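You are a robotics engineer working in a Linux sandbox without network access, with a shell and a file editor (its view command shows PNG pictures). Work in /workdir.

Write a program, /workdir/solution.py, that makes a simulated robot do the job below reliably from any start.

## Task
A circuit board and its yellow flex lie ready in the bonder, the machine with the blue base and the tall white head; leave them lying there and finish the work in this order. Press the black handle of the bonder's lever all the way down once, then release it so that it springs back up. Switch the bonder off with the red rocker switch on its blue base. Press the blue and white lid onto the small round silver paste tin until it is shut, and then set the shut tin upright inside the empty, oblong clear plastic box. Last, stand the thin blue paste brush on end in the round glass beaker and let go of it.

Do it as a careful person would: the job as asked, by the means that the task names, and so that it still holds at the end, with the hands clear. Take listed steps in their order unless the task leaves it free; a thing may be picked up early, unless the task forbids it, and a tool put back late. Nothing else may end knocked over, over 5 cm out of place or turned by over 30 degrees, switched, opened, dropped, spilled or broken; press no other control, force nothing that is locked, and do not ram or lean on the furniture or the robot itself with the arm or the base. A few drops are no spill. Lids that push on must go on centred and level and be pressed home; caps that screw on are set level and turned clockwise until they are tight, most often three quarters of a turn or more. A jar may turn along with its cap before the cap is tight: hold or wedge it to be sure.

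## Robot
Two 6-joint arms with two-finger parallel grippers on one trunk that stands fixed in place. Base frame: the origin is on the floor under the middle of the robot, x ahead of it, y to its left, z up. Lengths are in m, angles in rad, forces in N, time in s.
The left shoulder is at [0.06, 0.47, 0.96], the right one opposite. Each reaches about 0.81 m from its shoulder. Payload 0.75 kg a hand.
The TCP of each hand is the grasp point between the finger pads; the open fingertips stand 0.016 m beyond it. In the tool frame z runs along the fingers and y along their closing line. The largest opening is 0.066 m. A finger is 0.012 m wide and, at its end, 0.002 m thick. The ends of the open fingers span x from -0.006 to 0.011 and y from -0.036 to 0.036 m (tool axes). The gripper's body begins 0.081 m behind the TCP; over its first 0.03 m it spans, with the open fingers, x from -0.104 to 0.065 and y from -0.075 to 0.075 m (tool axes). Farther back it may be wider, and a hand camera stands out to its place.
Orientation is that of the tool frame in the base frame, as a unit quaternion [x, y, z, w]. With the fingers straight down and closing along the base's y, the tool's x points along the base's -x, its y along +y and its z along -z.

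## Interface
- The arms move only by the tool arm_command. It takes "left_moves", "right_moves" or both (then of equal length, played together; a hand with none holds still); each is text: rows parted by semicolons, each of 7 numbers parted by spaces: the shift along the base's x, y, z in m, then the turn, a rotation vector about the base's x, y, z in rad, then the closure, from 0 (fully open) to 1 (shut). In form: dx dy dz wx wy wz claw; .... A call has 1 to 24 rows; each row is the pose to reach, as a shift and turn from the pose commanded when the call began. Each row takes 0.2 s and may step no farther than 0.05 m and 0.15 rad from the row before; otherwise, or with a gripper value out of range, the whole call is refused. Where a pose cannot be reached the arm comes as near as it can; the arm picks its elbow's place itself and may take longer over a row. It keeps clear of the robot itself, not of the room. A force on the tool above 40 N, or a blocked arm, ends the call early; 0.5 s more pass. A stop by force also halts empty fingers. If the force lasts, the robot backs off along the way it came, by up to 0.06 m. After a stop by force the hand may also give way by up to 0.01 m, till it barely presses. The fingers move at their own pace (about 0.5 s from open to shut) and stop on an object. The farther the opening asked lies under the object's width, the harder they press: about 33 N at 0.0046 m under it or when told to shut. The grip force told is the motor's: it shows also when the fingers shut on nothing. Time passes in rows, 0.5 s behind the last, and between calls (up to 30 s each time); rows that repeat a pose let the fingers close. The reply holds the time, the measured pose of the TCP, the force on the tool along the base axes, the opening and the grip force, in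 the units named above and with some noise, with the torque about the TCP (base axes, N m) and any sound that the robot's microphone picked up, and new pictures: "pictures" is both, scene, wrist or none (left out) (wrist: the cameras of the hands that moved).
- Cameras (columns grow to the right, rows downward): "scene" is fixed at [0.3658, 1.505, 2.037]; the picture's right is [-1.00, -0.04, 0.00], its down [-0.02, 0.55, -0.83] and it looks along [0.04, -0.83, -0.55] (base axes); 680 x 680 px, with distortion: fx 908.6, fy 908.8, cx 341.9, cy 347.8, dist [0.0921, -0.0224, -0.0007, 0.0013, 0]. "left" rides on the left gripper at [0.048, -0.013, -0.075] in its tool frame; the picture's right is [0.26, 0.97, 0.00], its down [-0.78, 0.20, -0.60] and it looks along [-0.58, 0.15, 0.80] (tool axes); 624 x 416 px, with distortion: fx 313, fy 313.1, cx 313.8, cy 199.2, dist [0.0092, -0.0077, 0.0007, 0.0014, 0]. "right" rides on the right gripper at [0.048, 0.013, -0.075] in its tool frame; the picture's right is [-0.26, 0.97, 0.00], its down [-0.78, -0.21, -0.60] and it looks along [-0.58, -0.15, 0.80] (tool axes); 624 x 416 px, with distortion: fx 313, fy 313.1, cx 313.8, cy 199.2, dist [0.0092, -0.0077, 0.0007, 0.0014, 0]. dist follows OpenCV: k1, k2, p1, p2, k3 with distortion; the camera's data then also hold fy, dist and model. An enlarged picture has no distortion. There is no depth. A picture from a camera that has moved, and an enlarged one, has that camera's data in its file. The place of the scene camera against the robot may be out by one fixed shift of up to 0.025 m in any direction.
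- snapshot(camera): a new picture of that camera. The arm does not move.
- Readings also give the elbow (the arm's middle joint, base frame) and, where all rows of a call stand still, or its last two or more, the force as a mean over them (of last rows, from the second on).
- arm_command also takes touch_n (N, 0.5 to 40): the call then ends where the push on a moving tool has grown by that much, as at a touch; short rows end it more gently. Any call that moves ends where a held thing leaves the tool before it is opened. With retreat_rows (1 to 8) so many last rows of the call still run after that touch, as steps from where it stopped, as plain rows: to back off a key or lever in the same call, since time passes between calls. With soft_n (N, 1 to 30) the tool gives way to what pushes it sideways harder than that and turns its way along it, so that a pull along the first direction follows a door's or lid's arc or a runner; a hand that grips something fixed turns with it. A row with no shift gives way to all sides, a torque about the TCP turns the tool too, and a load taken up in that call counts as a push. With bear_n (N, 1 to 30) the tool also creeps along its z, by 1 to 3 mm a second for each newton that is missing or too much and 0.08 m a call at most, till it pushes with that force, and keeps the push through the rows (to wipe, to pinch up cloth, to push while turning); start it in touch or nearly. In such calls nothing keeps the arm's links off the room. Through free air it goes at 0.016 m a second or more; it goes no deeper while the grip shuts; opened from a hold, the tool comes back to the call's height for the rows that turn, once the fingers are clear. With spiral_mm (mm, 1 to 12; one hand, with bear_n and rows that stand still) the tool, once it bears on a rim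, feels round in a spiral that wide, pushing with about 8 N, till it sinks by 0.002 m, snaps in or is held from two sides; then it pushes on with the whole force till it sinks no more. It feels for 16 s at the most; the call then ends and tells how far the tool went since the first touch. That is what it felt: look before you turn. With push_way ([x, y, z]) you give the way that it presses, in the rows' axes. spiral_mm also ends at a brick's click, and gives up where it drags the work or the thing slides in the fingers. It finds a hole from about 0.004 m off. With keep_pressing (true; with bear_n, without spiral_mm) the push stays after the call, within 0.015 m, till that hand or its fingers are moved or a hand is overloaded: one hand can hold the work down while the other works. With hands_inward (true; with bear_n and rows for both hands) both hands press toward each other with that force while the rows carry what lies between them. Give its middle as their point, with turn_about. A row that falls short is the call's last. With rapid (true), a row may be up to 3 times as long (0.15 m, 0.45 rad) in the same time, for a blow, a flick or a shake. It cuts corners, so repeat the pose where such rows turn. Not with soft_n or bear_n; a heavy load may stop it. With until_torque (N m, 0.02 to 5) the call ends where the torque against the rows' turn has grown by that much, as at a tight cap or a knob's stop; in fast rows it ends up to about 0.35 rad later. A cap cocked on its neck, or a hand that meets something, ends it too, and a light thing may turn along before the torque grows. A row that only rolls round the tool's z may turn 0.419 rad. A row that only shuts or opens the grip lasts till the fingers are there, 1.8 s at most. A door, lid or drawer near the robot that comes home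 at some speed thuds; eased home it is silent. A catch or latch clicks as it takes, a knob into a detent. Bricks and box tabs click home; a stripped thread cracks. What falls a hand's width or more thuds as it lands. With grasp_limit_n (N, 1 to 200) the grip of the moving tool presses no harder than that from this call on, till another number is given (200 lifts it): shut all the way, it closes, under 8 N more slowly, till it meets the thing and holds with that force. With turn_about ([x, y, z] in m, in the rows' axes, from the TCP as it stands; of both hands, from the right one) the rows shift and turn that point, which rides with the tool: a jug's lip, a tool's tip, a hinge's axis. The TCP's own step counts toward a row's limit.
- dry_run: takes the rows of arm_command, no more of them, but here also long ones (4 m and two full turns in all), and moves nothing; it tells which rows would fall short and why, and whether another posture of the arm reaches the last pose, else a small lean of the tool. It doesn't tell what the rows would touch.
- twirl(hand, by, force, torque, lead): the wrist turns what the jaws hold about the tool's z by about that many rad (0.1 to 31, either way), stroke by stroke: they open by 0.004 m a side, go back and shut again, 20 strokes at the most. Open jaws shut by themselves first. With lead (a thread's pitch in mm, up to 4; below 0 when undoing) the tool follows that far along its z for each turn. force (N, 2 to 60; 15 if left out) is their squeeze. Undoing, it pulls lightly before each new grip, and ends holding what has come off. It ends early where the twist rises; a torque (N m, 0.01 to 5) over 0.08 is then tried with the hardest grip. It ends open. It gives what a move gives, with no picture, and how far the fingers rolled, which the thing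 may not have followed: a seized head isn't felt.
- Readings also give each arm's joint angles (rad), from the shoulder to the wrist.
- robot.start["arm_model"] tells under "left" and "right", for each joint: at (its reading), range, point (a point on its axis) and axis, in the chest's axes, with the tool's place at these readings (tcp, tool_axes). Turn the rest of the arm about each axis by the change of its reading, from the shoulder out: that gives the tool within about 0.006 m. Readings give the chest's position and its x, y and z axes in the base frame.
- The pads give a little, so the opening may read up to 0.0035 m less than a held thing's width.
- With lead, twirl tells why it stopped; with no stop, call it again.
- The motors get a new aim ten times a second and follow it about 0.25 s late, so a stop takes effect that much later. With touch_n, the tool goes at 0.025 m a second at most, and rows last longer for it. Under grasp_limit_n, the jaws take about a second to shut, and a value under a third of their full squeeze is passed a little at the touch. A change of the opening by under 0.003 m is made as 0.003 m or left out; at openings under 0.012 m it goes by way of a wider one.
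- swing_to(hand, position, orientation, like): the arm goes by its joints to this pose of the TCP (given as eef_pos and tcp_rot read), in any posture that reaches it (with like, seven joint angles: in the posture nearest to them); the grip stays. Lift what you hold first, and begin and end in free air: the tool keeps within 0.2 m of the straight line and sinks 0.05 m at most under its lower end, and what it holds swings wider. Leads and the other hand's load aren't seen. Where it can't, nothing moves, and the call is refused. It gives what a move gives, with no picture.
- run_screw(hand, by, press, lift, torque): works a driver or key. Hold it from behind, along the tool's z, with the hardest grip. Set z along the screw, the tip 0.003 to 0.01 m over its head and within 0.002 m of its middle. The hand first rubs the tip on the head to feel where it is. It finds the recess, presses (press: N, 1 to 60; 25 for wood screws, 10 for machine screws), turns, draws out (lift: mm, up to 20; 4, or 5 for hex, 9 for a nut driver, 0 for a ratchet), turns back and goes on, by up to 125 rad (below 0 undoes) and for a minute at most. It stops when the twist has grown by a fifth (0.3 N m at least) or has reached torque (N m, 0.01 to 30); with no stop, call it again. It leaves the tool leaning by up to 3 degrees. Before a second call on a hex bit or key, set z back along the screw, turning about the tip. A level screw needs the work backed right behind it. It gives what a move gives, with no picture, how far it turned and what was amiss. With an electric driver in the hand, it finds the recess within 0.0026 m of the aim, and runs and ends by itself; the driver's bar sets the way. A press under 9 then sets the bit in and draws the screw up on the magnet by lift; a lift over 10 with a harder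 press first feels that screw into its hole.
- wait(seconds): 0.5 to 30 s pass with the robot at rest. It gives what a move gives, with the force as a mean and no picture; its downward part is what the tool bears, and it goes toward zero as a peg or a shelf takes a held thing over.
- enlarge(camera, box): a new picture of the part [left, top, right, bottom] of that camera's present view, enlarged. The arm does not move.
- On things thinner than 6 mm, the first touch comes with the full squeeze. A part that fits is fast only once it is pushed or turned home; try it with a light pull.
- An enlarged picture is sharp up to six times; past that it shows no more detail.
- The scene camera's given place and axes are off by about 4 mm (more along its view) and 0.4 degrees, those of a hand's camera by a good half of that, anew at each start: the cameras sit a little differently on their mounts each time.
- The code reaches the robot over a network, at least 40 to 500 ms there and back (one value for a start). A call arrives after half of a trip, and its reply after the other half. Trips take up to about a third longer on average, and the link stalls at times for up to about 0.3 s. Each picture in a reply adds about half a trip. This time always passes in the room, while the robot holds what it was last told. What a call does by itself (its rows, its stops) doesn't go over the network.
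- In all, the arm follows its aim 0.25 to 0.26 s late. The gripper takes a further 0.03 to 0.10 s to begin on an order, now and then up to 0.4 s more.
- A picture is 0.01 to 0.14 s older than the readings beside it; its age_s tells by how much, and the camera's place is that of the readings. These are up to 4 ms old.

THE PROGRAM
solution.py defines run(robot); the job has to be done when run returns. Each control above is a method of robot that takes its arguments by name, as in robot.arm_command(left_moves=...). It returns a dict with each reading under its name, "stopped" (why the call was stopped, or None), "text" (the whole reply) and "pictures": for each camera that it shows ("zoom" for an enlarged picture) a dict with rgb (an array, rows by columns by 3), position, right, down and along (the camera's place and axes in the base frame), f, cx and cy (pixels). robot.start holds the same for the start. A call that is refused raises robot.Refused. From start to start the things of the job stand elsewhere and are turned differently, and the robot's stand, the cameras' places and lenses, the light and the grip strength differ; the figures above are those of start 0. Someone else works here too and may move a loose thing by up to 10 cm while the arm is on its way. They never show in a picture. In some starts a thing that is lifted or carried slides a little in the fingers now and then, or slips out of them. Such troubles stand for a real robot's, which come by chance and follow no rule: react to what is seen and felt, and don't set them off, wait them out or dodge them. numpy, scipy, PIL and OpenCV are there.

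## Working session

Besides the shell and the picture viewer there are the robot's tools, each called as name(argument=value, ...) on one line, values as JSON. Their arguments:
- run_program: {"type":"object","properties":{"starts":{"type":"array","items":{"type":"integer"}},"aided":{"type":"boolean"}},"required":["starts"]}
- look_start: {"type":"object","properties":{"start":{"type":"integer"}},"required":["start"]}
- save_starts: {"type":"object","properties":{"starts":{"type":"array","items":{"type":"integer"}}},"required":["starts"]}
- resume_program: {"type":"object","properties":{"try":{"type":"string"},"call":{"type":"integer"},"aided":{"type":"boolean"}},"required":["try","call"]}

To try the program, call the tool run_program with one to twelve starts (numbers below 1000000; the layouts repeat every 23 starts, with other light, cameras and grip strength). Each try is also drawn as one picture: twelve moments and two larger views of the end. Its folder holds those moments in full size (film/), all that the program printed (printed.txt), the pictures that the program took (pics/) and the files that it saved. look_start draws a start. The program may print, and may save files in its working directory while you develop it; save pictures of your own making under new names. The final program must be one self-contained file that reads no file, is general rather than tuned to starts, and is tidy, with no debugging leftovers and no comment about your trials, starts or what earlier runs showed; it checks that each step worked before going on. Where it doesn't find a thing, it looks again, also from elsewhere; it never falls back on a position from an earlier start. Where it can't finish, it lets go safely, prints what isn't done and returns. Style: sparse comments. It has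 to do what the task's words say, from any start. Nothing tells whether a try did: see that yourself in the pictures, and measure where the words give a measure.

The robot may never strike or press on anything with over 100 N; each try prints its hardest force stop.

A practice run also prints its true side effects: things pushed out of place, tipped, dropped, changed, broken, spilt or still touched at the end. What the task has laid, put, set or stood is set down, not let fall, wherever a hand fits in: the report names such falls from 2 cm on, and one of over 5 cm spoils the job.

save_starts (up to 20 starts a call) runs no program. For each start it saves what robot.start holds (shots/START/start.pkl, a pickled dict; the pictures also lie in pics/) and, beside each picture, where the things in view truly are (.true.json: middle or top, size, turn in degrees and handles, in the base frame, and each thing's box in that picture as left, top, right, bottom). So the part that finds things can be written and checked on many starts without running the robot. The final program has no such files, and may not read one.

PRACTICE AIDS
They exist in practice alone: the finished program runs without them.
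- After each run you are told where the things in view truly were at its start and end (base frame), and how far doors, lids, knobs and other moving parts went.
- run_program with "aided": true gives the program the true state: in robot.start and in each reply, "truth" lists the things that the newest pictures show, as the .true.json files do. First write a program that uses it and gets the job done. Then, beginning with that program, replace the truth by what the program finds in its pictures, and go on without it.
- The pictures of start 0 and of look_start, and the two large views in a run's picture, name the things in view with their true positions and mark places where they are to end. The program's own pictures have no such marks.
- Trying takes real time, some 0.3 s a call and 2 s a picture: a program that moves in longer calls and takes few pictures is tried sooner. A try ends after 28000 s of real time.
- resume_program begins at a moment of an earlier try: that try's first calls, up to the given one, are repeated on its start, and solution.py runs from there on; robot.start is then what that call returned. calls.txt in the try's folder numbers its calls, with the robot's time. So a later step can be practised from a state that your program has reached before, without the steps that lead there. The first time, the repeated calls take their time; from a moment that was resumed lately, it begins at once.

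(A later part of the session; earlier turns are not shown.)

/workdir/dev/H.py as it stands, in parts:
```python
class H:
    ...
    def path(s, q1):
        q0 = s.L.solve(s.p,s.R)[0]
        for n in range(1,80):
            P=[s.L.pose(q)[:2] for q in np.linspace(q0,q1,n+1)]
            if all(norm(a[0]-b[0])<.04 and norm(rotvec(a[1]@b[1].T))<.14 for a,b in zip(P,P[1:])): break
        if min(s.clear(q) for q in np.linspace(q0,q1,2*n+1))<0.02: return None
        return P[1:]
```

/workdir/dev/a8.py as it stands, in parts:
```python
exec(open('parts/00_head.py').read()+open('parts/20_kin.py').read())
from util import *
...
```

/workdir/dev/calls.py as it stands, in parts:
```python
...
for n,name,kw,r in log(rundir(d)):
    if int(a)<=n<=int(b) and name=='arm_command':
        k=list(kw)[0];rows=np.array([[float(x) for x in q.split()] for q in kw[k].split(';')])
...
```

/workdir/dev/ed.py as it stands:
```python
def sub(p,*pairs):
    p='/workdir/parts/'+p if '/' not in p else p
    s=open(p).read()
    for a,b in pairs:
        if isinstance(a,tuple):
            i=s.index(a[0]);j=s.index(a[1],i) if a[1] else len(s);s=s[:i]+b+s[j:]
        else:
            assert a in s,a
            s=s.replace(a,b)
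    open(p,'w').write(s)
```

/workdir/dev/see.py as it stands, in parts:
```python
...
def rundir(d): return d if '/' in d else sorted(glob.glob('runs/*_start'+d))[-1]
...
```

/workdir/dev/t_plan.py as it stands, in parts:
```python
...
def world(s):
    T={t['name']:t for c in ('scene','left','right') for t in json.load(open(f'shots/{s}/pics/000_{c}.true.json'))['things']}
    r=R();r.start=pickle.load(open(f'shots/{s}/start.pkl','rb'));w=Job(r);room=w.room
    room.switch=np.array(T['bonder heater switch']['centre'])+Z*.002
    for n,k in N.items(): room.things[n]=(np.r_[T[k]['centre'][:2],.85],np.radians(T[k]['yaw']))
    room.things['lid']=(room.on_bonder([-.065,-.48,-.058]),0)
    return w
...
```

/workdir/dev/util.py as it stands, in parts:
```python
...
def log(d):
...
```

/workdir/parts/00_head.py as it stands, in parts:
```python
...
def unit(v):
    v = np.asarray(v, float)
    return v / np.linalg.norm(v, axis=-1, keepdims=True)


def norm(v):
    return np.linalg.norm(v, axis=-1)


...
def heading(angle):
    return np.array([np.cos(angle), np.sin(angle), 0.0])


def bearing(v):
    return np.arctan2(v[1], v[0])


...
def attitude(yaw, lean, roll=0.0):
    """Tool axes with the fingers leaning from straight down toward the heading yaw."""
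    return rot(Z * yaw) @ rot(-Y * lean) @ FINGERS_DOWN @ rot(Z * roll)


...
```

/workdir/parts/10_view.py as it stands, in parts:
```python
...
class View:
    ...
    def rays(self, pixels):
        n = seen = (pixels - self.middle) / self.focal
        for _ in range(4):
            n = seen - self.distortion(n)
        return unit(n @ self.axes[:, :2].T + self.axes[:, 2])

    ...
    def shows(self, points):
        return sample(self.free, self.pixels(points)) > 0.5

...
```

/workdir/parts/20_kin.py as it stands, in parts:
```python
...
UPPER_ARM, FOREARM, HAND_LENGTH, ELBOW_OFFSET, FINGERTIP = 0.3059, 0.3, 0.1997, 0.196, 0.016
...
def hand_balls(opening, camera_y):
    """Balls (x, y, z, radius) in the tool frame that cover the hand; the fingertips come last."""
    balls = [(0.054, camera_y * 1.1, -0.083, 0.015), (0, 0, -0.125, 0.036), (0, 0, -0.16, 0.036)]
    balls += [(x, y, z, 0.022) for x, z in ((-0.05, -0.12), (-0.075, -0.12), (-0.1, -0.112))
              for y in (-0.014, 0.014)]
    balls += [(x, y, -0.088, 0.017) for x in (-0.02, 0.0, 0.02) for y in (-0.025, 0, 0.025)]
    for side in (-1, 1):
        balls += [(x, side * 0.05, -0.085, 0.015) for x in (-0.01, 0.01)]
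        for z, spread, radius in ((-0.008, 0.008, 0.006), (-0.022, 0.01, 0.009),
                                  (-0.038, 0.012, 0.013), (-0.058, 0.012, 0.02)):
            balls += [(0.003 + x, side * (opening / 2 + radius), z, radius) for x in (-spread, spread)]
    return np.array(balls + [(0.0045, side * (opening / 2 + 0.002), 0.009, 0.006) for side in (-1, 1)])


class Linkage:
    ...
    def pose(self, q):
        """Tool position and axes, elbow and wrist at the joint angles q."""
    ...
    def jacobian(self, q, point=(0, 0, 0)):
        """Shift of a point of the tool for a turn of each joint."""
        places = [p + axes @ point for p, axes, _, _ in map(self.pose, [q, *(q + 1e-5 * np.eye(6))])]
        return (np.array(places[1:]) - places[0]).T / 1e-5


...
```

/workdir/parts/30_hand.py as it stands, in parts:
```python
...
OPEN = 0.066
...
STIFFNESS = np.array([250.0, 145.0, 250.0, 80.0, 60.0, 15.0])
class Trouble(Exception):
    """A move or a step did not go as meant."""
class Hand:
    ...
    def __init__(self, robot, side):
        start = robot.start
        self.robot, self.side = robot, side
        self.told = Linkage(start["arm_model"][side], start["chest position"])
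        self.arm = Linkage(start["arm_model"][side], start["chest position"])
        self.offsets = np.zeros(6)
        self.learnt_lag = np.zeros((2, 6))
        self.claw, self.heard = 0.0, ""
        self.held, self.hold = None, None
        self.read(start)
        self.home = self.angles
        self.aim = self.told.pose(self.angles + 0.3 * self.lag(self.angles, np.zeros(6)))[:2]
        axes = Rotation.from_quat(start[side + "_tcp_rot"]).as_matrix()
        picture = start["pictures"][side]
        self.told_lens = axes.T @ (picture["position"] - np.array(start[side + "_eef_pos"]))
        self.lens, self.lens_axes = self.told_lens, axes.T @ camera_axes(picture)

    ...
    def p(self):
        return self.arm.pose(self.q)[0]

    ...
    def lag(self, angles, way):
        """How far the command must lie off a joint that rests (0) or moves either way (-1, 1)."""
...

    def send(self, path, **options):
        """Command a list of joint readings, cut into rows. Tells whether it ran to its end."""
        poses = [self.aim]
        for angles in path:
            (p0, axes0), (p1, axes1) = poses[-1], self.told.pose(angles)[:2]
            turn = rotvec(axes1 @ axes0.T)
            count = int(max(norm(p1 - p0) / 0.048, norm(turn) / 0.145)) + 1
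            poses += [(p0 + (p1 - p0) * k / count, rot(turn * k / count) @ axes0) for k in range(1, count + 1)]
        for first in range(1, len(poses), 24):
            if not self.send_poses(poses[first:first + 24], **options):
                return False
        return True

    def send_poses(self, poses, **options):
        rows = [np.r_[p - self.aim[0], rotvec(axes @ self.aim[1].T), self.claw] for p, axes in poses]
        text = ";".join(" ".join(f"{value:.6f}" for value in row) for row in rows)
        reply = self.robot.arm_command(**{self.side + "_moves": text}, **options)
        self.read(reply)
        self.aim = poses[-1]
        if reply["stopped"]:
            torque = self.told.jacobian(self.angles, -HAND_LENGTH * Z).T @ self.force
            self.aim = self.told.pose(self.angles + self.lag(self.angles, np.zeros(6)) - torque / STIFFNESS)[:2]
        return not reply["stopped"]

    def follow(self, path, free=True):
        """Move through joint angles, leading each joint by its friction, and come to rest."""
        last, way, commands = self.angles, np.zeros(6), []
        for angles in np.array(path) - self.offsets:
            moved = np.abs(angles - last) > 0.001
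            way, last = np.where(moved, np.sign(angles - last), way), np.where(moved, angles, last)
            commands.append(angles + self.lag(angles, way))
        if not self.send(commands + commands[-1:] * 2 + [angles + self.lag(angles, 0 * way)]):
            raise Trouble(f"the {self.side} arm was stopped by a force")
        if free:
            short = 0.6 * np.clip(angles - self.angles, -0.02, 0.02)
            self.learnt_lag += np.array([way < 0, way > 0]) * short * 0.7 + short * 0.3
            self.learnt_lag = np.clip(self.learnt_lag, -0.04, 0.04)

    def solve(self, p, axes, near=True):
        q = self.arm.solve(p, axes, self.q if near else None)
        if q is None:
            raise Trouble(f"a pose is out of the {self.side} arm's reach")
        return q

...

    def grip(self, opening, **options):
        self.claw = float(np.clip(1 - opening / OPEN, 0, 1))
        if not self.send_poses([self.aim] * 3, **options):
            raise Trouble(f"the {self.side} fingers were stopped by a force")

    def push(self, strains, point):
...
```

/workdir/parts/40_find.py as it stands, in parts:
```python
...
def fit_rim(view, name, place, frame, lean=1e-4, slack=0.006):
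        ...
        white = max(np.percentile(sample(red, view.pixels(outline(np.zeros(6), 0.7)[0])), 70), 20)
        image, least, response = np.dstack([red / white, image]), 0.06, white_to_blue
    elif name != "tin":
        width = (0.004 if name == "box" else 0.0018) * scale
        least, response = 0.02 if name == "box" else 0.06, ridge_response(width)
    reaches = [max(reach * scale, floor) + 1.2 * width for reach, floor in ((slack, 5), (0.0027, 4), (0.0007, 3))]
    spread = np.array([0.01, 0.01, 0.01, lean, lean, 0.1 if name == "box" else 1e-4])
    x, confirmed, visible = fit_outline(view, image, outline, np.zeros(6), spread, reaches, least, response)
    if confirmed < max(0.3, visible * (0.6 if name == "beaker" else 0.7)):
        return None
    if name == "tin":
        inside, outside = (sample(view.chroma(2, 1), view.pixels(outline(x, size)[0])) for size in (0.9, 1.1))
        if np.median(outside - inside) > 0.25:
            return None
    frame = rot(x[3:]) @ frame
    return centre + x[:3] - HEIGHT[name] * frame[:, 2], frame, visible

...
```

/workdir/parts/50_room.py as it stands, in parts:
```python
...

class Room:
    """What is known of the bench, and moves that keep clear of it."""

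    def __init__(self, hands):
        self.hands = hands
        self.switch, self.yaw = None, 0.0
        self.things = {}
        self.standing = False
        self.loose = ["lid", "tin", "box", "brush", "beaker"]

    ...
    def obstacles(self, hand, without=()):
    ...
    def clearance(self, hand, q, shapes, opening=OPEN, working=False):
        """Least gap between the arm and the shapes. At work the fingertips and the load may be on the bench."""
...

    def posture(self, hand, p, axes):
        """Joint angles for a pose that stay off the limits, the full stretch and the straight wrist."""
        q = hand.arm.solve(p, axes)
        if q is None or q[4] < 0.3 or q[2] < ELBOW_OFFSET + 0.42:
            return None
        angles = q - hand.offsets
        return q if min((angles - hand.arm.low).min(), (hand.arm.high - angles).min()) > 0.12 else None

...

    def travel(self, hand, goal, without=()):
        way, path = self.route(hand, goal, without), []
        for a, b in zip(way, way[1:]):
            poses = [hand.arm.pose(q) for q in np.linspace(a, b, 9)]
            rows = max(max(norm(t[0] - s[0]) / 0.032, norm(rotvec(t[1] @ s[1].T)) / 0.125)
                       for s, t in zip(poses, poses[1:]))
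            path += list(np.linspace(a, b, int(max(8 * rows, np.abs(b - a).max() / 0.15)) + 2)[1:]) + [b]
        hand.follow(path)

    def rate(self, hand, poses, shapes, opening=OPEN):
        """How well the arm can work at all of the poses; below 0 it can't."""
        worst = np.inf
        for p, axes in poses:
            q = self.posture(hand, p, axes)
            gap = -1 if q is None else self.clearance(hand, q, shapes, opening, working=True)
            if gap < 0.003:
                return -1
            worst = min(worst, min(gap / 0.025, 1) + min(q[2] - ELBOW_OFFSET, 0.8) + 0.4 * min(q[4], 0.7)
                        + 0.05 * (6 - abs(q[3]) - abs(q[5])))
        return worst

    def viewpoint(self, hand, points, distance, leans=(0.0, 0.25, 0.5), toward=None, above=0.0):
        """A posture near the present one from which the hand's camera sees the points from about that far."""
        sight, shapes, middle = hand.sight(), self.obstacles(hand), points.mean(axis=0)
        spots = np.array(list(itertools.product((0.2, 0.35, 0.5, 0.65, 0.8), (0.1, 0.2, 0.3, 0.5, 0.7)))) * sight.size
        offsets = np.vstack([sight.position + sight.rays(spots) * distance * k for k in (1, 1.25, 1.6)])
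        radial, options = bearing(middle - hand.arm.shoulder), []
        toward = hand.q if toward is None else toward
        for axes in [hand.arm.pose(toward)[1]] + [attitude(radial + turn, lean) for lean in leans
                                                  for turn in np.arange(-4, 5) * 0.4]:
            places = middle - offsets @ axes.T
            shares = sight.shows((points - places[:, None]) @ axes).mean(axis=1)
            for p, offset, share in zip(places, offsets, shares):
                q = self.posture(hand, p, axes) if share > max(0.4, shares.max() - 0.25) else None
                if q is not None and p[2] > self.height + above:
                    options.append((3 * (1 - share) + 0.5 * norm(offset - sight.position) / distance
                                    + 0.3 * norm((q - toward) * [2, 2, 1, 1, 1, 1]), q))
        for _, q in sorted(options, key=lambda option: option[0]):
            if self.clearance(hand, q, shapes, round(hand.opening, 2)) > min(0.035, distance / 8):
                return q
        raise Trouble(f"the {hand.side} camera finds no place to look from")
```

View /workdir/start0/pics/000_scene.png

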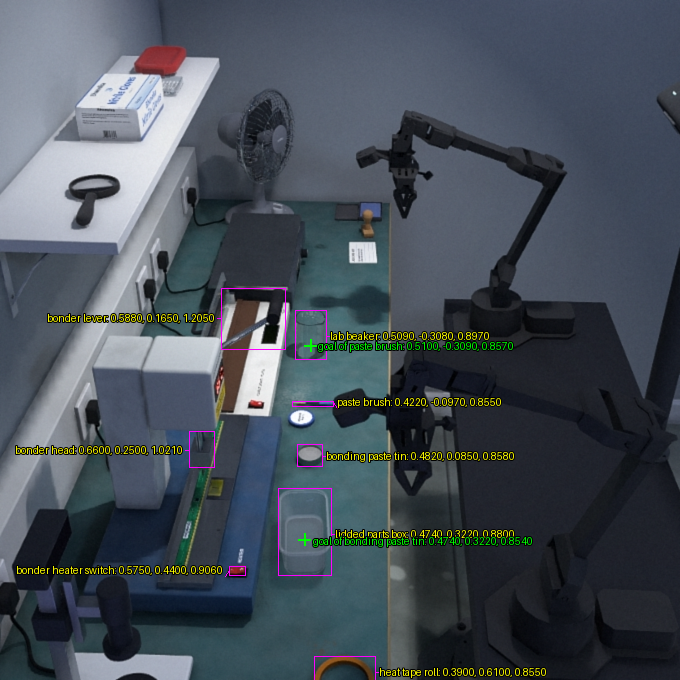

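```bash
cd /workdir && ls runs runs/010* | head -60; cat dev/t_plan.py dev/util.py dev/moves.py dev/errs.py dev/calls.py; python3 - <<'E'
import sys; sys.path.insert(0,'dev')
from util import *
import glob,re,collections
c=collections.Counter()
for d in glob.glob('runs/010*_start*'):
    if not d.endswith('.png'):
        for n,name,kw,r in log(d):
            if 'text' in r and name=='arm_command':
                t=r['text']
                lines=[l for l in t.split('\n') if not re.match(r'(left_|right_|t:|chest)',l)]
                c[re.sub(r'[\d.]+','#',' | '.join(lines))[:400]+' || '+str(r['stopped'])]+=1
for k,v in c.most_common(): print(v,k)
E
```

```text
runs:
003_start5
004_start6
005_start4
006_start6
007_start1
008_start1
008_start4
009_start1
009_start4
010_start1
010_start4
010_start6

runs/010_start1:
calls.txt
film
film.png
log.pkl
pics
printed.txt
solution.py
trace.txt

runs/010_start4:
calls.txt
film
film.png
log.pkl
pics
printed.txt
solution.py
trace.txt

runs/010_start6:
calls.txt
film
film.png
log.pkl
pics
printed.txt
solution.py
trace.txt
from t_rim import *
N={'tin':'bonding paste tin','box':'lidded parts box','brush':'paste brush','beaker':'lab beaker'}
class R: pass
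def world(s):
    T={t['name']:t for c in ('scene','left','right') for t in json.load(open(f'shots/{s}/pics/000_{c}.true.json'))['things']}
    r=R();r.start=pickle.load(open(f'shots/{s}/start.pkl','rb'));w=Job(r);room=w.room
    room.switch=np.array(T['bonder heater switch']['centre'])+Z*.002
    for n,k in N.items(): room.things[n]=(np.r_[T[k]['centre'][:2],.85],np.radians(T[k]['yaw']))
    room.things['lid']=(room.on_bonder([-.065,-.48,-.058]),0)
    return w
if __name__=='__main__':
  for s in range(int(sys.argv[1]),int(sys.argv[2])):
    w=world(s);room=w.room;out=f'{s:2d}';t=time.time()
    for n,goal in (('lid',w.onto_tin),('shut tin',w.into_box),('brush',w.into_beaker)):
        if n=='shut tin': room.things[n]=room.things.pop('tin');del room.things['lid']
        if n=='brush': del room.things['shut tin']
        f=w.workable(n,goal());o=w.workable(n,lying(n,*room.things[n]),f)
        out+=f' | {n} {len(f)} {len(o)}'
        if o:
            r,h,hold,way=o[0];g=w.best_way(h,n,hold,goal())[1];q=room.posture(h,*tool_pose(hold,*way[-1]));q2=room.posture(h,*tool_pose(hold,*g[-1]))
            out+=f' {h.side[0]} {r:.1f} l{np.arccos(-hold[1][2,2]):.2f} e{q[2]-.196:.2f}'
            if n=='brush': out+=f' flip{hold[1][1,1]<0} y{bearing(g[0][1][:,0]):.1f} {q2[3:]}'
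    print(out,'%.0fs'%(time.time()-t),flush=True)
import pickle,cv2,numpy as np,glob,os,sys,json
from mont import mont
np.set_printoptions(precision=2,suppress=True,linewidth=200)
def log(d):
    out=[]
    with open(d+'/log.pkl','rb') as f:
        while True:
            try: out.append(pickle.load(f))
            except Exception: break
    nums=sorted({int(os.path.basename(f).split('_')[0]) for f in glob.glob(d+'/pics/*.png')})
    k=0
    for n,name,kw,r in out:
        if r['pictures']:
            for c,p in r['pictures'].items(): p['file']=f'{d}/pics/{nums[k]:03d}_{c}.png' if k<len(nums) else None
            k+=1
    return out
def pic(r,cam=None):
    p=dict(r['pictures'][cam or list(r['pictures'])[0]])
    p['rgb']=cv2.imread(p['file'])[...,::-1].copy();return p
class Done(BaseException): pass
class Replay:
    Refused=RuntimeError
    def __init__(s,d):
        s.L=[e for e in log(d) if e[1]!='note'];s.k=0;s.start=s.full(s.L[0][3])
    def full(s,r):
        r=dict(r);r['pictures']={c:pic(r,c) for c in r['pictures']};return r
    def note(s,**kw): pass
    def __getattr__(s,name):
        def call(**kw):
            s.k+=1
            if s.k>=len(s.L) or s.L[s.k][1]!=name: raise Done(f'{s.k} {name}')
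            return s.full(s.L[s.k][3])
        return call
from see import *
for d in sys.argv[1:]:
    last={};prev={}
    for n,name,kw,r in log(rundir(d)):
        for t in r.get('truth',[]):
            k=t['name']
            if k in ('lab beaker','lidded parts box','bonding paste tin','paste tin lid','paste brush'):
                c=np.array(t['centre'])
                held=any(norm(np.array(r.get(s+'_eef_pos',prev.get(s,[9,9,9])))-c)<.05 for s in ('left','right'))
                if k in last and norm(c-last[k][1])>.004 and not held: print(d,last[k][0],n,name,k,last[k][1]*1000,c*1000,t.get('tilt'),'tcp',[round(norm(np.array(r.get(s+'_eef_pos',[9,9,9]))-last[k][1]),2) for s in ('left','right')])
                last[k]=n,c
        for s in ('left','right'):
            if s+'_eef_pos' in r: prev[s]=r[s+'_eef_pos']
from see import *
import re
N={'tin':'bonding paste tin','box':'lidded parts box','brush':'paste brush','beaker':'lab beaker','lid':'paste tin lid','shut tin':'paste tin lid'}
for d in sys.argv[1:]:
    T={n:{t['name']:t for t in r.get('truth',[])} for n,name,kw,r in log(rundir(d)) if name!='note'}
    E={}
    for n,side,name,v in re.findall(r'\[(\d+)\] inspect (\w+) ([\w ]+)\n\s*-> \(\[([^\]]*)\]',open(rundir(d)+'/trace.txt').read()):
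        t=T[int(n)+1].get(N[name])
        if t:
            e=np.array([float(x) for x in v.split()])-np.r_[t['centre'][:2],.85]*1000
            if name=='brush': e=e@rot(Z*np.radians(t['yaw']))
            E.setdefault((side,name),[]).append(e)
    for k,e in E.items(): print(d,*k,len(e),np.mean(e,0).round(1),np.std(e,0).round(1))
from see import *
d,side,a,b=sys.argv[1:5]
for n,name,kw,r in log(rundir(d)):
    if int(a)<=n<=int(b) and name=='arm_command':
        k=list(kw)[0];rows=np.array([[float(x) for x in q.split()] for q in kw[k].split(';')])
        print(n,r['t'],k[0],len(rows),(rows[-1,:3]*1000).round(1),'p',(np.array(r[side+'_eef_pos'])*1000).round(1),'q',np.delete(r[side+'_joint angles'],2),'F',r[side+'_contact_force'],r[side+'_opening'],r.get('heard') or '',(r['stopped'] or '')[:70],*[l[:150] for l in r['text'].split('\n') if l.split(':')[0] not in r and 'stopped' not in l])
368 left joints allow a turn about the tool's z of: [#, -#] || None
203 right joints allow a turn about the tool's z of: [#, -#] || None
52 right joints allow a turn about the tool's z of: [#, -#] | stops so far: #, the hardest at # N || None
19 left joints allow a turn about the tool's z of: [#, -#] | stops so far: #, the hardest at # N || None
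8 right hand out of reach, approached as far as the arm can: row # (row #: the arm would meet the other arm; short by # m and # rad) | right joints allow a turn about the tool's z of: [#, -#] | stops so far: #, the hardest at # N || None
3 left joints allow a turn about the tool's z of: [#, -#] | heard: thud || None
3 left joints allow a turn about the tool's z of: [#, -#] | heard: click || None
3 left joints allow a turn about the tool's z of: [#, -#] | heard: snap || None
1 right joints allow a turn about the tool's z of: [#, -#] | stops so far: #, the hardest at # N | stopped in row # (right hand): the force on the tool passed its limit at # N (the readings are from after the stop); the commanded pose is now the measured one || stopped in row 1 (right hand): the force on the tool passed its limit at 40 N (the readings are from after the stop); the commanded pose is now the measured one
1 right hand out of reach, approached as far as the arm can: row # (row #: the arm would meet the other arm; short by # m and # rad) | right joints allow a turn about the tool's z of: [#, -#] | the right forearm leant on something, up to # N | stops so far: #, the hardest at # N || None
1 right hand out of reach, approached as far as the arm can: row # (row #: joint # at its end (# is at the shoulder); short by # m and # rad) | right joints allow a turn about the tool's z of: [#, -#] | the right forearm leant on something, up to # N | stops so far: #, the hardest at # N || None
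1 right hand out of reach, approached as far as the arm can: row # (row #: joint # at its end (# is at the shoulder); short by # m and # rad) | right joints allow a turn about the tool's z of: [#, -#] | stops so far: #, the hardest at # N || None
1 right joints allow a turn about the tool's z of: [#, -#] | stopped in row # (right hand): the held thing left the tool; the commanded pose is now the measured one || stopped in row 6 (right hand): the held thing left the tool; the commanded pose is now the measured one
```

```bash
cd /workdir && rm -rf parts_bak2 && cp -r parts parts_bak2 && grep -n -A12 "press_home" runs/010_start4/trace.txt | cut -c1-220 | head -16; cd /workdir && (timeout 550 python3 dev/t_plan.py 0 12 > /tmp/p0.txt & timeout 550 python3 dev/t_plan.py 12 23 > /tmp/p1.txt; wait); cat /tmp/p0.txt /tmp/p1.txt; python3 - <<'E'
import sys; sys.path.insert(0,'dev')
from t_plan import *
for s in range(23):
    r=world(s).room
    print(s,'sw %.2f %.2f'%tuple(r.switch[:2]),*['%s %.2f %.2f%s'%(n[:3],p[0],p[1],' %d'%np.degrees(y) if n in('box','brush') else '') for n,(p,y) in r.things.items()],sep=' | ')
E
```

```text
168: [179] press_home left [458.9 140.2 862.4] x[ 54.  -84.1   0. ]z[  0.   0. 100.]
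169-  [186] remeasure left
170-   -> None held ([459.5 140.9 863.4] x[ 52.6 -84.3  11.2]z[-16.8   2.6  98.5]) hold [ 3.2  0.6 13.3] 0.055 
171-  -> False held ([459.5 140.9 863.4] x[ 52.6 -84.3  11.2]z[-16.8   2.6  98.5]) hold [ 3.2  0.6 13.3] 0.055 
172- [188] remeasure left
173-  -> None held ([461.5 139.4 892.7] x[ 52.3 -84.5  11.5]z[-17.    2.8  98.5]) hold [ 3.2  0.7 13.3] 0.0546 
174- [189] bring left tin . 0.130
175-  [189] travel left q-0.75,0.53,1.33,-0.17,1.14,0.30
176-   -> None held ([418.7  98.9 893.2] x[ 54.1 -84.1  -0.3]z[ -0.1  -0.4 100. ]) hold [ 3.2  0.7 13.3] 0.0546 
177-  [191] survey .
178-   -> (tin)
179-  [191] inspect left tin
180-   -> ([459.9 140.9 851.2] 0.004) held ([419.7  98.1 892.9] x[ 54.1 -84.1  -0. ]z[ -0.3  -0.2 100. ]) hold [ 3.2  0.7 13.3] 0.0546 
--
194: [205] press_home left [459.9 140.9 860.7] x[36.2 93.2  0. ]z[  0.   0. 100.]
195-  [211] remeasure left
 0 | lid 7 3 l 3.0 l0.75 e0.88 | shut tin 2 2 l 3.3 l0.00 e0.60 | brush 9 5 r 3.7 l0.00 e0.92 flipTrue y1.4 [1.31 1.21 1.1 ] 1s
 1 | lid 6 1 l 2.8 l0.75 e0.59 | shut tin 2 2 l 3.3 l0.00 e0.94 | brush 9 4 r 3.7 l0.00 e0.72 flipFalse y2.0 [ 1.07  1.66 -2.13] 1s
 2 | lid 9 6 r 3.5 l0.45 e0.69 | shut tin 2 0 | brush 9 9 r 3.5 l0.00 e1.51 flipTrue y1.8 [1.2  1.41 1.13] 1s
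 3 | lid 6 4 l 3.4 l0.30 e0.56 | shut tin 2 2 l 3.3 l0.00 e1.35 | brush 9 7 r 3.7 l0.15 e0.78 flipTrue y2.0 [1.   1.48 1.08] 1s
 4 | lid 6 2 l 3.2 l0.75 e0.79 | shut tin 2 2 l 3.3 l0.00 e0.98 | brush 9 2 r 3.3 l0.15 e0.61 flipFalse y2.0 [ 1.19  1.68 -2.2 ] 1s
 5 | lid 6 3 r 2.9 l0.75 e0.81 | shut tin 2 1 l 3.0 l0.15 e0.66 | brush 9 4 r 3.8 l0.00 e1.07 flipTrue y2.0 [1.11 1.55 1.  ] 0s
 6 | lid 8 6 l 3.5 l0.45 e0.75 | shut tin 2 2 l 3.3 l0.00 e1.25 | brush 9 5 r 3.4 l0.30 e0.69 flipTrue y2.0 [0.93 1.27 1.25] 1s
 7 | lid 6 4 r 3.1 l0.75 e1.06 | shut tin 2 1 l 3.1 l0.15 e0.65 | brush 9 0 1s
 8 | lid 6 2 l 3.2 l0.75 e0.79 | shut tin 2 2 l 3.2 l0.00 e1.05 | brush 9 6 r 3.8 l0.00 e1.14 flipTrue y2.0 [1.09 1.6  0.98] 1s
 9 | lid 7 3 r 3.2 l0.75 e0.81 | shut tin 2 2 l 3.3 l0.00 e0.63 | brush 9 3 r 3.4 l0.00 e0.55 flipTrue y1.8 [1.23 1.34 1.2 ] 1s
10 | lid 7 7 l 3.7 l0.00 e0.88 | shut tin 2 2 l 3.3 l0.00 e1.46 | brush 9 7 r 3.7 l0.00 e0.98 flipTrue y2.0 [1.3  1.22 1.16] 2s
11 | lid 7 3 l 3.2 l0.75 e0.79 | shut tin 2 2 l 3.3 l0.00 e0.61 | brush 9 7 r 3.7 l0.15 e0.90 flipTrue y2.0 [0.97 1.59 1.11] 1s
12 | lid 6 2 l 3.2 l0.75 e0.79 | shut tin 2 2 l 3.3 l0.00 e1.11 | brush 9 0 1s
13 | lid 7 3 l 3.2 l0.75 e0.79 | shut tin 2 2 l 3.3 l0.00 e1.20 | brush 9 4 r 3.5 l0.00 e0.63 flipTrue y2.0 [1.07 1.64 0.99] 1s
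14 | lid 6 1 l 2.6 l0.75 e0.59 | shut tin 2 2 l 3.2 l0.00 e0.80 | brush 9 3 r 3.4 l0.60 e0.71 flipTrue y1.6 [0.59 1.29 1.59] 1s
15 | lid 6 2 l 3.2 l0.75 e0.79 | shut tin 2 2 l 3.3 l0.00 e0.60 | brush 9 3 r 3.6 l0.45 e0.74 flipTrue y2.0 [0.71 1.47 1.22] 0s
16 | lid 9 5 r 3.6 l0.60 e1.12 | shut tin 2 2 l 3.3 l0.00 e0.61 | brush 9 9 r 3.8 l0.00 e1.29 flipTrue y1.8 [1.14 1.5  1.  ] 1s
17 | lid 8 3 r 3.4 l0.60 e0.86 | shut tin 2 2 l 3.2 l0.00 e0.61 | brush 9 4 r 3.5 l0.00 e0.61 flipFalse y1.6 [ 1.18  1.47 -1.91] 1s
18 | lid 9 6 l 3.2 l0.60 e0.91 | shut tin 2 2 l 3.3 l0.00 e0.97 | brush 9 8 r 3.7 l0.15 e0.93 flipTrue y2.0 [1.04 1.39 1.11] 1s
19 | lid 6 4 l 3.6 l0.45 e0.82 | shut tin 2 2 l 3.2 l0.00 e1.09 | brush 9 2 r 3.3 l0.60 e0.63 flipTrue y2.0 [0.58 1.35 1.53] 1s
20 | lid 6 2 l 3.2 l0.75 e0.79 | shut tin 2 2 l 3.2 l0.00 e1.15 | brush 9 0 1s
21 | lid 7 4 r 3.2 l0.75 e1.13 | shut tin 2 1 l 3.1 l0.15 e0.62 | brush 9 1 r 3.0 l0.30 e0.70 flipFalse y2.0 [ 1.31  1.71 -2.31] 1s
22 | lid 6 4 l 3.5 l0.45 e0.75 | shut tin 2 2 l 3.3 l0.00 e1.39 | brush 9 4 r 3.5 l0.45 e0.74 flipTrue y2.0 [0.77 1.26 1.3 ] 1s
0 | sw 0.57 0.44 | tin 0.48 0.09 | box 0.47 0.32 96 | bru 0.42 -0.10 3 | bea 0.51 -0.31 | lid 0.51 -0.04
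1 | sw 0.62 0.44 | tin 0.47 0.14 | box 0.47 0.29 -118 | bru 0.42 -0.08 65 | bea 0.45 -0.28 | lid 0.56 -0.04
2 | sw 0.57 0.44 | tin 0.43 -0.01 | box 0.39 0.17 -110 | bru 0.37 -0.16 -94 | bea 0.48 -0.22 | lid 0.51 -0.04
3 | sw 0.53 0.49 | tin 0.42 0.19 | box 0.32 0.28 -99 | bru 0.30 0.06 -75 | bea 0.41 -0.24 | lid 0.46 0.01
4 | sw 0.57 0.44 | tin 0.46 0.14 | box 0.42 0.29 -74 | bru 0.42 -0.03 96 | bea 0.43 -0.27 | lid 0.51 -0.04
5 | sw 0.57 0.44 | tin 0.50 0.08 | box 0.41 0.20 145 | bru 0.39 -0.06 -127 | bea 0.42 -0.24 | lid 0.51 -0.04
6 | sw 0.53 0.49 | tin 0.38 0.12 | box 0.35 0.27 -128 | bru 0.38 -0.07 2 | bea 0.36 -0.18 | lid 0.46 0.01
7 | sw 0.57 0.49 | tin 0.49 0.08 | box 0.41 0.39 -20 | bru 0.37 0.12 114 | bea 0.42 -0.18 | lid 0.51 0.01
8 | sw 0.57 0.44 | tin 0.49 0.20 | box 0.43 0.37 178 | bru 0.35 -0.08 87 | bea 0.43 -0.26 | lid 0.51 -0.04
9 | sw 0.57 0.44 | tin 0.49 0.10 | box 0.42 0.34 -103 | bru 0.41 -0.03 96 | bea 0.48 -0.17 | lid 0.51 -0.04
10 | sw 0.47 0.54 | tin 0.37 0.17 | box 0.30 0.41 80 | bru 0.24 0.04 -75 | bea 0.36 -0.06 | lid 0.41 0.06
11 | sw 0.57 0.44 | tin 0.49 0.10 | box 0.47 0.36 93 | bru 0.39 0.00 -98 | bea 0.47 -0.26 | lid 0.51 -0.04
12 | sw 0.57 0.44 | tin 0.45 0.16 | box 0.45 0.35 77 | bru 0.42 -0.10 -4 | bea 0.41 -0.19 | lid 0.51 -0.04
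13 | sw 0.57 0.44 | tin 0.42 0.15 | box 0.45 0.30 -61 | bru 0.40 -0.03 93 | bea 0.44 -0.28 | lid 0.51 -0.04
14 | sw 0.62 0.44 | tin 0.50 0.15 | box 0.47 0.30 5 | bru 0.46 0.02 177 | bea 0.50 -0.30 | lid 0.56 -0.04
15 | sw 0.57 0.44 | tin 0.50 0.12 | box 0.42 0.33 83 | bru 0.43 0.06 -98 | bea 0.44 -0.28 | lid 0.51 -0.04
16 | sw 0.57 0.44 | tin 0.46 0.06 | box 0.43 0.25 -75 | bru 0.36 -0.12 111 | bea 0.45 -0.29 | lid 0.51 -0.04
17 | sw 0.62 0.44 | tin 0.47 0.08 | box 0.45 0.23 121 | bru 0.47 -0.11 83 | bea 0.56 -0.32 | lid 0.56 -0.04
18 | sw 0.57 0.49 | tin 0.39 0.07 | box 0.40 0.31 -142 | bru 0.44 -0.05 -174 | bea 0.39 -0.20 | lid 0.51 0.01
19 | sw 0.57 0.54 | tin 0.47 0.19 | box 0.40 0.34 133 | bru 0.41 0.10 -82 | bea 0.43 -0.17 | lid 0.51 0.06
20 | sw 0.57 0.44 | tin 0.46 0.19 | box 0.39 0.34 139 | bru 0.39 0.04 57 | bea 0.38 -0.25 | lid 0.51 -0.04
21 | sw 0.57 0.44 | tin 0.49 0.07 | box 0.40 0.28 -53 | bru 0.42 -0.01 95 | bea 0.40 -0.25 | lid 0.51 -0.04
22 | sw 0.53 0.49 | tin 0.42 0.21 | box 0.40 0.36 -93 | bru 0.31 0.10 -63 | bea 0.34 -0.22 | lid 0.46 0.01
```

```bash
cd /workdir && for s in 1 4 6; do echo == $s; grep -B2 -A3 "press_home" runs/010_start$s/trace.txt | grep -v remeasure | cut -c1-150; done; python3 dev/calls.py 4 left 176 186; python3 - <<'E'
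import sys; sys.path.insert(0,'dev')
from see import *
for n,name,kw,r in log(rundir('4')):
    if n in (178,186,188,204,211) and name!='note':
        print(n,[(t['name'],t['centre'],t.get('tilt')) for t in r.get('truth',[]) if 'tin' in t['name']])
E
python3 dev/see.py 4:170-178,186,204,211
```

```text
== 1
   -> None held ([466.7 133.6 872.7] x[92.1 39.  -0.1]z[  0.    0.1 100. ]) hold [-3.9 -0.5 19. ] 0.054 click
  -> None held ([466.7 133.6 872.7] x[92.1 39.  -0.1]z[  0.    0.1 100. ]) hold [-3.9 -0.5 19. ] 0.054 click
 [91] press_home left [467.  133.9 860. ] x[92.1 38.9  0. ]z[  0.   0. 100.]
   -> None held ([467.6 134.8 860.5] x[92.2 38.7  0.5]z[ -0.3  -0.5 100. ]) hold [-3.9 -0.5 18.8] 0.054 snap
  -> True held ([467.6 134.8 860.5] x[92.2 38.7  0.5]z[ -0.3  -0.5 100. ]) hold [-3.9 -0.5 18.8] 0.054 snap
== 4
   -> None held ([459.7 139.1 875.5] x[ 54.2 -84.    0.3]z[ -0.2   0.2 100. ]) hold [ 2.6 -0.6 17.2] 0.0546 click
  -> None held ([458.9 140.4 874.3] x[ 54.  -84.2  -0. ]z[ -0.1  -0.1 100. ]) hold [ 2.6 -0.6 17.2] 0.0546 click
 [179] press_home left [458.9 140.2 862.4] x[ 54.  -84.1   0. ]z[  0.   0. 100.]
   -> None held ([459.5 140.9 863.4] x[ 52.6 -84.3  11.2]z[-16.8   2.6  98.5]) hold [ 3.2  0.6 13.3] 0.055 
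  -> False held ([459.5 140.9 863.4] x[ 52.6 -84.3  11.2]z[-16.8   2.6  98.5]) hold [ 3.2  0.6 13.3] 0.055 
--
   -> None held ([459.9 141.  872.4] x[36.3 93.2 -0.1]z[ -0.3   0.2 100. ]) hold [ 3.3  0.6 13.3] 0.0546 
  -> None held ([459.9 141.  872.4] x[36.3 93.2 -0.1]z[ -0.3   0.2 100. ]) hold [ 3.3  0.6 13.3] 0.0546 
 [205] press_home left [459.9 140.9 860.7] x[36.2 93.2  0. ]z[  0.   0. 100.]
   -> None held ([458.9 141.2 859.7] x[36.1 93.3  1.3]z[ -0.3  -1.3 100. ]) hold [ 3.3  0.6 13.2] 0.0546 snap
  -> True held ([458.9 141.2 859.7] x[36.1 93.3  1.3]z[ -0.3  -1.3 100. ]) hold [ 3.3  0.6 13.2] 0.0546 snap
== 6
   -> None held ([382.8 119.5 877.1] x[69.7 71.7  0. ]z[ -0.1   0.1 100. ]) hold [ 1.7 -0.2 17.4] 0.0539 click
  -> None held ([382.8 119.5 877.1] x[69.7 71.7  0. ]z[ -0.1   0.1 100. ]) hold [ 1.7 -0.2 17.4] 0.0539 click
 [93] press_home left [383.4 119.1 863.9] x[69.7 71.7  0. ]z[  0.   0. 100.]
   -> None held ([381.8 120.9 864.1] x[70.  71.4 -0.2]z[  1.6  -1.3 100. ]) hold [ 1.7 -0.1 15.1] 0.0539 snap
  -> True held ([381.8 120.9 864.1] x[70.  71.4 -0.2]z[  1.6  -1.3 100. ]) hold [ 1.7 -0.1 15.1] 0.0539 snap
177 305.7 l 4 [-0.1  0.  -0.4] p [459.8 137.6 892.3] q [ 0.66  0.47  1.51  0.1   0.89 -0.42] F [3.7, -0.9, 0.3] 0.0546  
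178 307.1 l 4 [-0.2  0.3 -0.6] p [459.3 137.8 889.7] q [ 0.66  0.47  1.51  0.1   0.89 -0.41] F [3.2, -1.8, -1.0] 0.0546  
179 308.4 l 4 [-0.1  0.2  0.4] p [459.3 138.6 890.7] q [ 0.66  0.47  1.51  0.1   0.89 -0.42] F [3.5, -3.7, -2.4] 0.0546  
180 310.2 l 6 [  0.2  -0.2 -12. ] p [459.6 138.8 881.9] q [ 0.66  0.48  1.52  0.11  0.86 -0.43] F [-1.8, 1.3, -2.7] 0.0546  
181 311.3 l 3 [-3.   3.  -8.7] p [459.5 139.  881.9] q [ 0.66  0.48  1.52  0.11  0.86 -0.43] F [-5.2, 3.7, 1.9] 0.0546  
182 312.5 l 3 [ -3.5   2.8 -11.6] p [459.2 139.3 880.9] q [ 0.66  0.48  1.53  0.11  0.85 -0.43] F [11.4, -9.5, 14.4] 0.0546  
183 313.7 l 3 [ -3.7   2.9 -11.4] p [458.7 139.9 878.7] q [ 0.66  0.48  1.53  0.11  0.85 -0.43] F [0.2, -0.6, 15.2] 0.055  
184 314.8 l 3 [ -3.9   3.1 -11.2] p [458.5 140.4 876.2] q [ 0.66  0.48  1.53  0.1   0.86 -0.43] F [2.1, -2.4, 21.3] 0.0546  
185 316.0 l 3 [ -4.1   3.3 -11.1] p [458.3 140.8 875.4] q [ 0.66  0.49  1.53  0.11  0.86 -0.43] F [4.8, -4.2, 29.6] 0.055  
186 317.1 l 3 [ 16.7 -13.4  51.1] p [458.1 140.4 876.2] q [ 0.66  0.49  1.53  0.11  0.86 -0.43] F [-2.5, 2.8, -2.1] 0.055  
178 [('bonding paste tin', [0.461, 0.141, 0.858], 0), ('paste tin lid', [0.458, 0.14, 0.878], 0)]
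186 [('bonding paste tin', [0.46, 0.142, 0.858], 0), ('paste tin lid', [0.457, 0.142, 0.868], 10)]
188 [('bonding paste tin', [0.459, 0.142, 0.858], 0), ('paste tin lid', [0.459, 0.141, 0.898], 10)]
204 [('bonding paste tin', [0.459, 0.142, 0.858], 0), ('paste tin lid', [0.46, 0.141, 0.878], 0)]
211 [('bonding paste tin', [0.459, 0.142, 0.858], 1), ('paste tin lid', [0.459, 0.142, 0.865], 1)]
```

View /workdir/view/a.png

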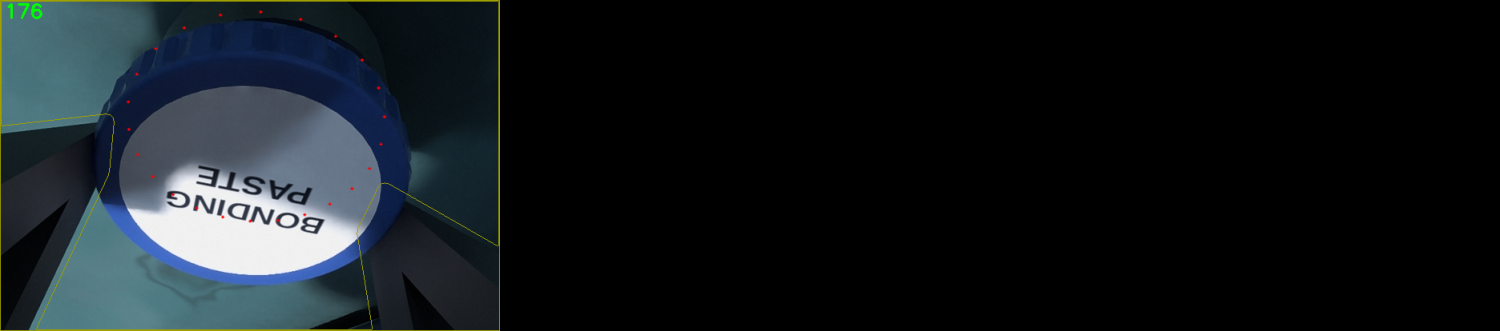

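```bash
cd /workdir && cat > /tmp/e1.py <<'E'
import sys; sys.path.insert(0,'dev')
from ed import sub
sub('20_kin.py',
("        balls += [(x, side * 0.05, -0.085, 0.015) for x in (-0.01, 0.01)]\n",
 "        balls += [(x, side * y, -0.088, 0.015) for x in (-0.012, 0.012) for y in (0.045, 0.064)]\n"))
sub('30_hand.py',
('''        self.claw, self.heard = 0.0, ""
''','''        self.claw, self.heard, self.hitch = 0.0, "", None
'''),
(('''        if reply["stopped"]:
            torque''','''    def follow'''),
'''        self.hitch = reply["stopped"] or ("a row fell short" if "out of reach" in reply["text"] else None)
        if self.hitch:
            torque = self.told.jacobian(self.angles, -HAND_LENGTH * Z).T @ self.force
            self.aim = self.told.pose(self.angles + self.lag(self.angles, np.zeros(6)) - torque / STIFFNESS)[:2]
        elif "leant on" in reply["text"]:
            self.hitch = "it leant on something"
        return not self.hitch

'''),
('''            raise Trouble(f"the {self.side} arm was stopped by a force")
        if free:
            short''','''            raise Trouble(f"{self.side} arm: {self.hitch}")
        if free:
            short'''),
('''            self.learnt_lag = np.clip(self.learnt_lag, -0.04, 0.04)
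''','''            self.learnt_lag = np.clip(self.learnt_lag, -0.06, 0.06)
            if np.abs(angles - self.angles).max() > 0.1:
                raise Trouble(f"the {self.side} arm is held back")
'''),
('''        if not self.send_poses([self.aim] * 3, **options):
            raise Trouble(f"the {self.side} fingers were stopped by a force")
''','''        if not self.send_poses([self.aim] * 3) and not self.send_poses([self.aim] * 3):
            raise Trouble(f"{self.side} fingers: {self.hitch}")
'''),
('def grip(self, opening, **options):','def grip(self, opening):'),
('def send(self, path, **options):','def send(self, path):'),
('self.send_poses(poses[first:first + 24], **options)','self.send_poses(poses[first:first + 24])'),
('def send_poses(self, poses, **options):','def send_poses(self, poses):'),
('''_moves": text}, **options)''','''_moves": text})'''),
)
sub('50_room.py',
(('    def posture(self','    def travel'),
'''    def posture(self, hand, p, axes, reserve=0.5):
        """Joint angles for a pose that stay off the limits, the full stretch and the straight wrist."""
        q = hand.arm.solve(p, axes)
        if q is None:
            return None
        angles = q - hand.offsets
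        play = min((angles - hand.arm.low).min(), (hand.arm.high - angles).min())
        return q if min(q[4] / 0.3, (q[2] - ELBOW_OFFSET) / 0.44, play / 0.12) > reserve else None

    def route(self, hand, goal, without=()):
        shapes, start = self.obstacles(hand, without), hand.q
        opening = round(hand.opening, 2)

        def gap(q):
            return self.clearance(hand, q, shapes, opening)

        ends = [(hand.arm.pose(q)[0], gap(q) - 0.003) for q in (start, goal)]

        def clear(a, b):
            for q in np.linspace(a, b, int(np.abs((b - a) * [3, 3, 2, 1, 1, 1]).max() / 0.1) + 2):
                p = hand.arm.pose(q)[0]
                if gap(q) < min(margin, *(least + 4 * margin * norm(p - end) for end, least in ends)):
                    return False
            return True

        def escapes(q):
            p, axes = hand.arm.pose(q)[:2]
            found = [self.posture(hand, p + up * Z - back * heading(q[0]), axes) for up, back in ESCAPES]
            found += [np.r_[q[0], -0.3, 1.75, wrist] for wrist in (q[3:], (0, 1.5, q[5]), (0, 1.5, 0))]
            return [q] + [via for via in found if via is not None and clear(q, via)]

        for margin in (0.03, 0.015, 0.005):
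            if clear(start, goal):
                return [start, goal]
            ways = [[start, a, b, goal] for a, b in itertools.product(escapes(start), escapes(goal))]
            for way in sorted(ways, key=lambda w: norm(np.diff(w, axis=0)).sum()):
                if clear(way[1], way[2]):
                    return way
        raise Trouble(f"the {hand.side} arm finds no clear way")

'''),
('''class Room:
''','''ESCAPES = ((0.05, 0.0), (0.05, 0.03), (0.11, 0.0), (0.11, 0.04), (0.03, 0.09), (0.1, 0.12), (0.17, 0.1))


class Room:
'''),
(('    def rate(self',None),
'''    def rate(self, hand, poses, shapes, opening=OPEN):
        """How well the arm can work at all of the poses; below 0 it can't. A plan keeps more in reserve."""
        worst = np.inf
        for p, axes in poses:
            q = self.posture(hand, p, axes, 0.55 if hand.held else 1)
            gap = -1 if q is None else self.clearance(hand, q, shapes, opening, working=True)
            if gap < (-0.003 if hand.held else 0.003):
                return -1
            bend = q[2] - ELBOW_OFFSET
            worst = min(worst, min(gap / 0.025, 1) + min(bend, 0.8) + 2 * min(bend - 0.6, 0) + 0.4 * min(q[4], 0.7)
                        + 0.05 * (6 - abs(q[3]) - abs(q[5])))
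        return worst

    def viewpoint(self, hand, points, distance, leans=(0.0, 0.25, 0.5), toward=None, above=0.0, facing=(0.7 * Z,)):
        """A posture near the present one from which the hand's camera sees the points from about that far.

        The line of sight should have at least as long a part along each facing vector as that is long.
        """
        sight, shapes, middle = hand.sight(), self.obstacles(hand), points.mean(axis=0)
        spots = np.array(list(itertools.product((0.2, 0.35, 0.5, 0.65, 0.8), (0.1, 0.2, 0.3, 0.5, 0.7)))) * sight.size
        offsets = np.vstack([sight.position + sight.rays(spots) * distance * k for k in (1, 1.25, 1.6)])
        radial, options = bearing(middle - hand.arm.shoulder), []
        toward = hand.q if toward is None else toward
        for axes in [hand.arm.pose(toward)[1]] + [attitude(radial + turn, lean) for lean in leans
                                                  for turn in np.arange(-4, 5) * 0.4]:
            places = middle - offsets @ axes.T
            shares = sight.shows((points - places[:, None]) @ axes).mean(axis=1)
            for p, ray, share in zip(places, (offsets - sight.position) @ axes.T, shares):
                q = self.posture(hand, p, axes, 1) if share > max(0.4, shares.max() - 0.25) else None
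                if q is not None and p[2] > self.height + above:
                    askew = sum(max(norm(way) - abs(unit(way) @ unit(ray)), 0) for way in facing)
                    options.append((3 * (1 - share) + 0.5 * norm(ray) / distance + 5 * askew
                                    + 0.3 * norm((q - toward) * [2, 2, 1, 1, 1, 1]), q))
        for _, q in sorted(options, key=lambda option: option[0]):
            if self.clearance(hand, q, shapes, round(hand.opening, 2)) > min(0.035, distance / 8):
                return q
        raise Trouble(f"the {hand.side} camera finds no place to look from")
'''))
sub('40_find.py',
('if confirmed < max(0.3, visible * (0.6 if name == "beaker" else 0.7)):','if confirmed < max(0.15, visible * (0.6 if name == "beaker" else 0.7), min(0.3, 0.85 * visible)):'))
E
python3 /tmp/e1.py; grep -n "bring left tin" -A8 runs/010_start4/trace.txt | head -10 | cut -c1-200;  grep -n "inspect left tin" -A1 runs/010_start[146]/trace.txt | cut -c1-120
```

```text
146: [151] bring left tin . 0.130
147-  [151] travel left q-0.92,0.34,1.45,0.27,1.47,-1.96
148-   -> None held ([358.5 158.9 945.3] x[54.  84.1  0.2]z[  0.3  -0.4 100. ]) hold [ 2.5 -0.6 17.2] 0.0546 click
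149-  [153] survey .
150-   -> (tin box)
151-  [153] inspect left tin
152-   -> ([458.9 140.2 852.9] 0.004) held ([357.4 158.5 945.2] x[54.2 84.1  0.3]z[  0.2  -0.5 100. ]) hold [ 2.5 -0.6 17.2] 0.0546 click
153-  [154] carry left (([458.9 140.2 887.4] x[ 54.  -84.1   0. ]z[  0.   0. 100.]) ([458.9 140.2 862.4] x[ 54.  -84.1   0. ]z[  0.   0. 100.]))
154-   [154] travel left q-0.66,0.45,1.49,-0.11,0.92,0.40
--
runs/010_start1/trace.txt:21:  [63] inspect left tin
runs/010_start1/trace.txt-22-   -> ([467.3 134.5 851.9] 0.017)
--
runs/010_start1/trace.txt:53:  [84] inspect left tin
runs/010_start1/trace.txt-54-   -> ([467.  133.9 850.5] 0.017) held ([496.1  84.3 898.8] x[91.7 39.9  0.1]z[ -0.1  -0.2 
--
runs/010_start4/trace.txt:21:  [64] inspect left tin
runs/010_start4/trace.txt-22-   -> ([462.7 142.1 852. ] 0.004)
--
runs/010_start4/trace.txt:67:  [93] inspect left tin
runs/010_start4/trace.txt-68-   -> ([462.2 141.6 852.2] 0.004)
--
runs/010_start4/trace.txt:119:  [131] inspect left tin
runs/010_start4/trace.txt-120-   -> ([461.9 142.5 852.6] 0.004)
--
runs/010_start4/trace.txt:151:  [153] inspect left tin
runs/010_start4/trace.txt-152-   -> ([458.9 140.2 852.9] 0.004) held ([357.4 158.5 945.2] x[54.2 84.1  0.3]z[  0.2  -0.5
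--
runs/010_start4/trace.txt:179:  [191] inspect left tin
runs/010_start4/trace.txt-180-   -> ([459.9 140.9 851.2] 0.004) held ([419.7  98.1 892.9] x[ 54.1 -84.1  -0. ]z[ -0.3  -
--
runs/010_start6/trace.txt:21:  [63] inspect left tin
runs/010_start6/trace.txt-22-   -> ([383.5 120.6 854.2] 0.017)
--
runs/010_start6/trace.txt:53:  [82] inspect left tin
runs/010_start6/trace.txt-54-   -> ([383.4 119.1 854.4] 0.017) held ([432.3  64.8 928.8] x[69.6 71.8  0. ]z[ -0.3   0.3 
```

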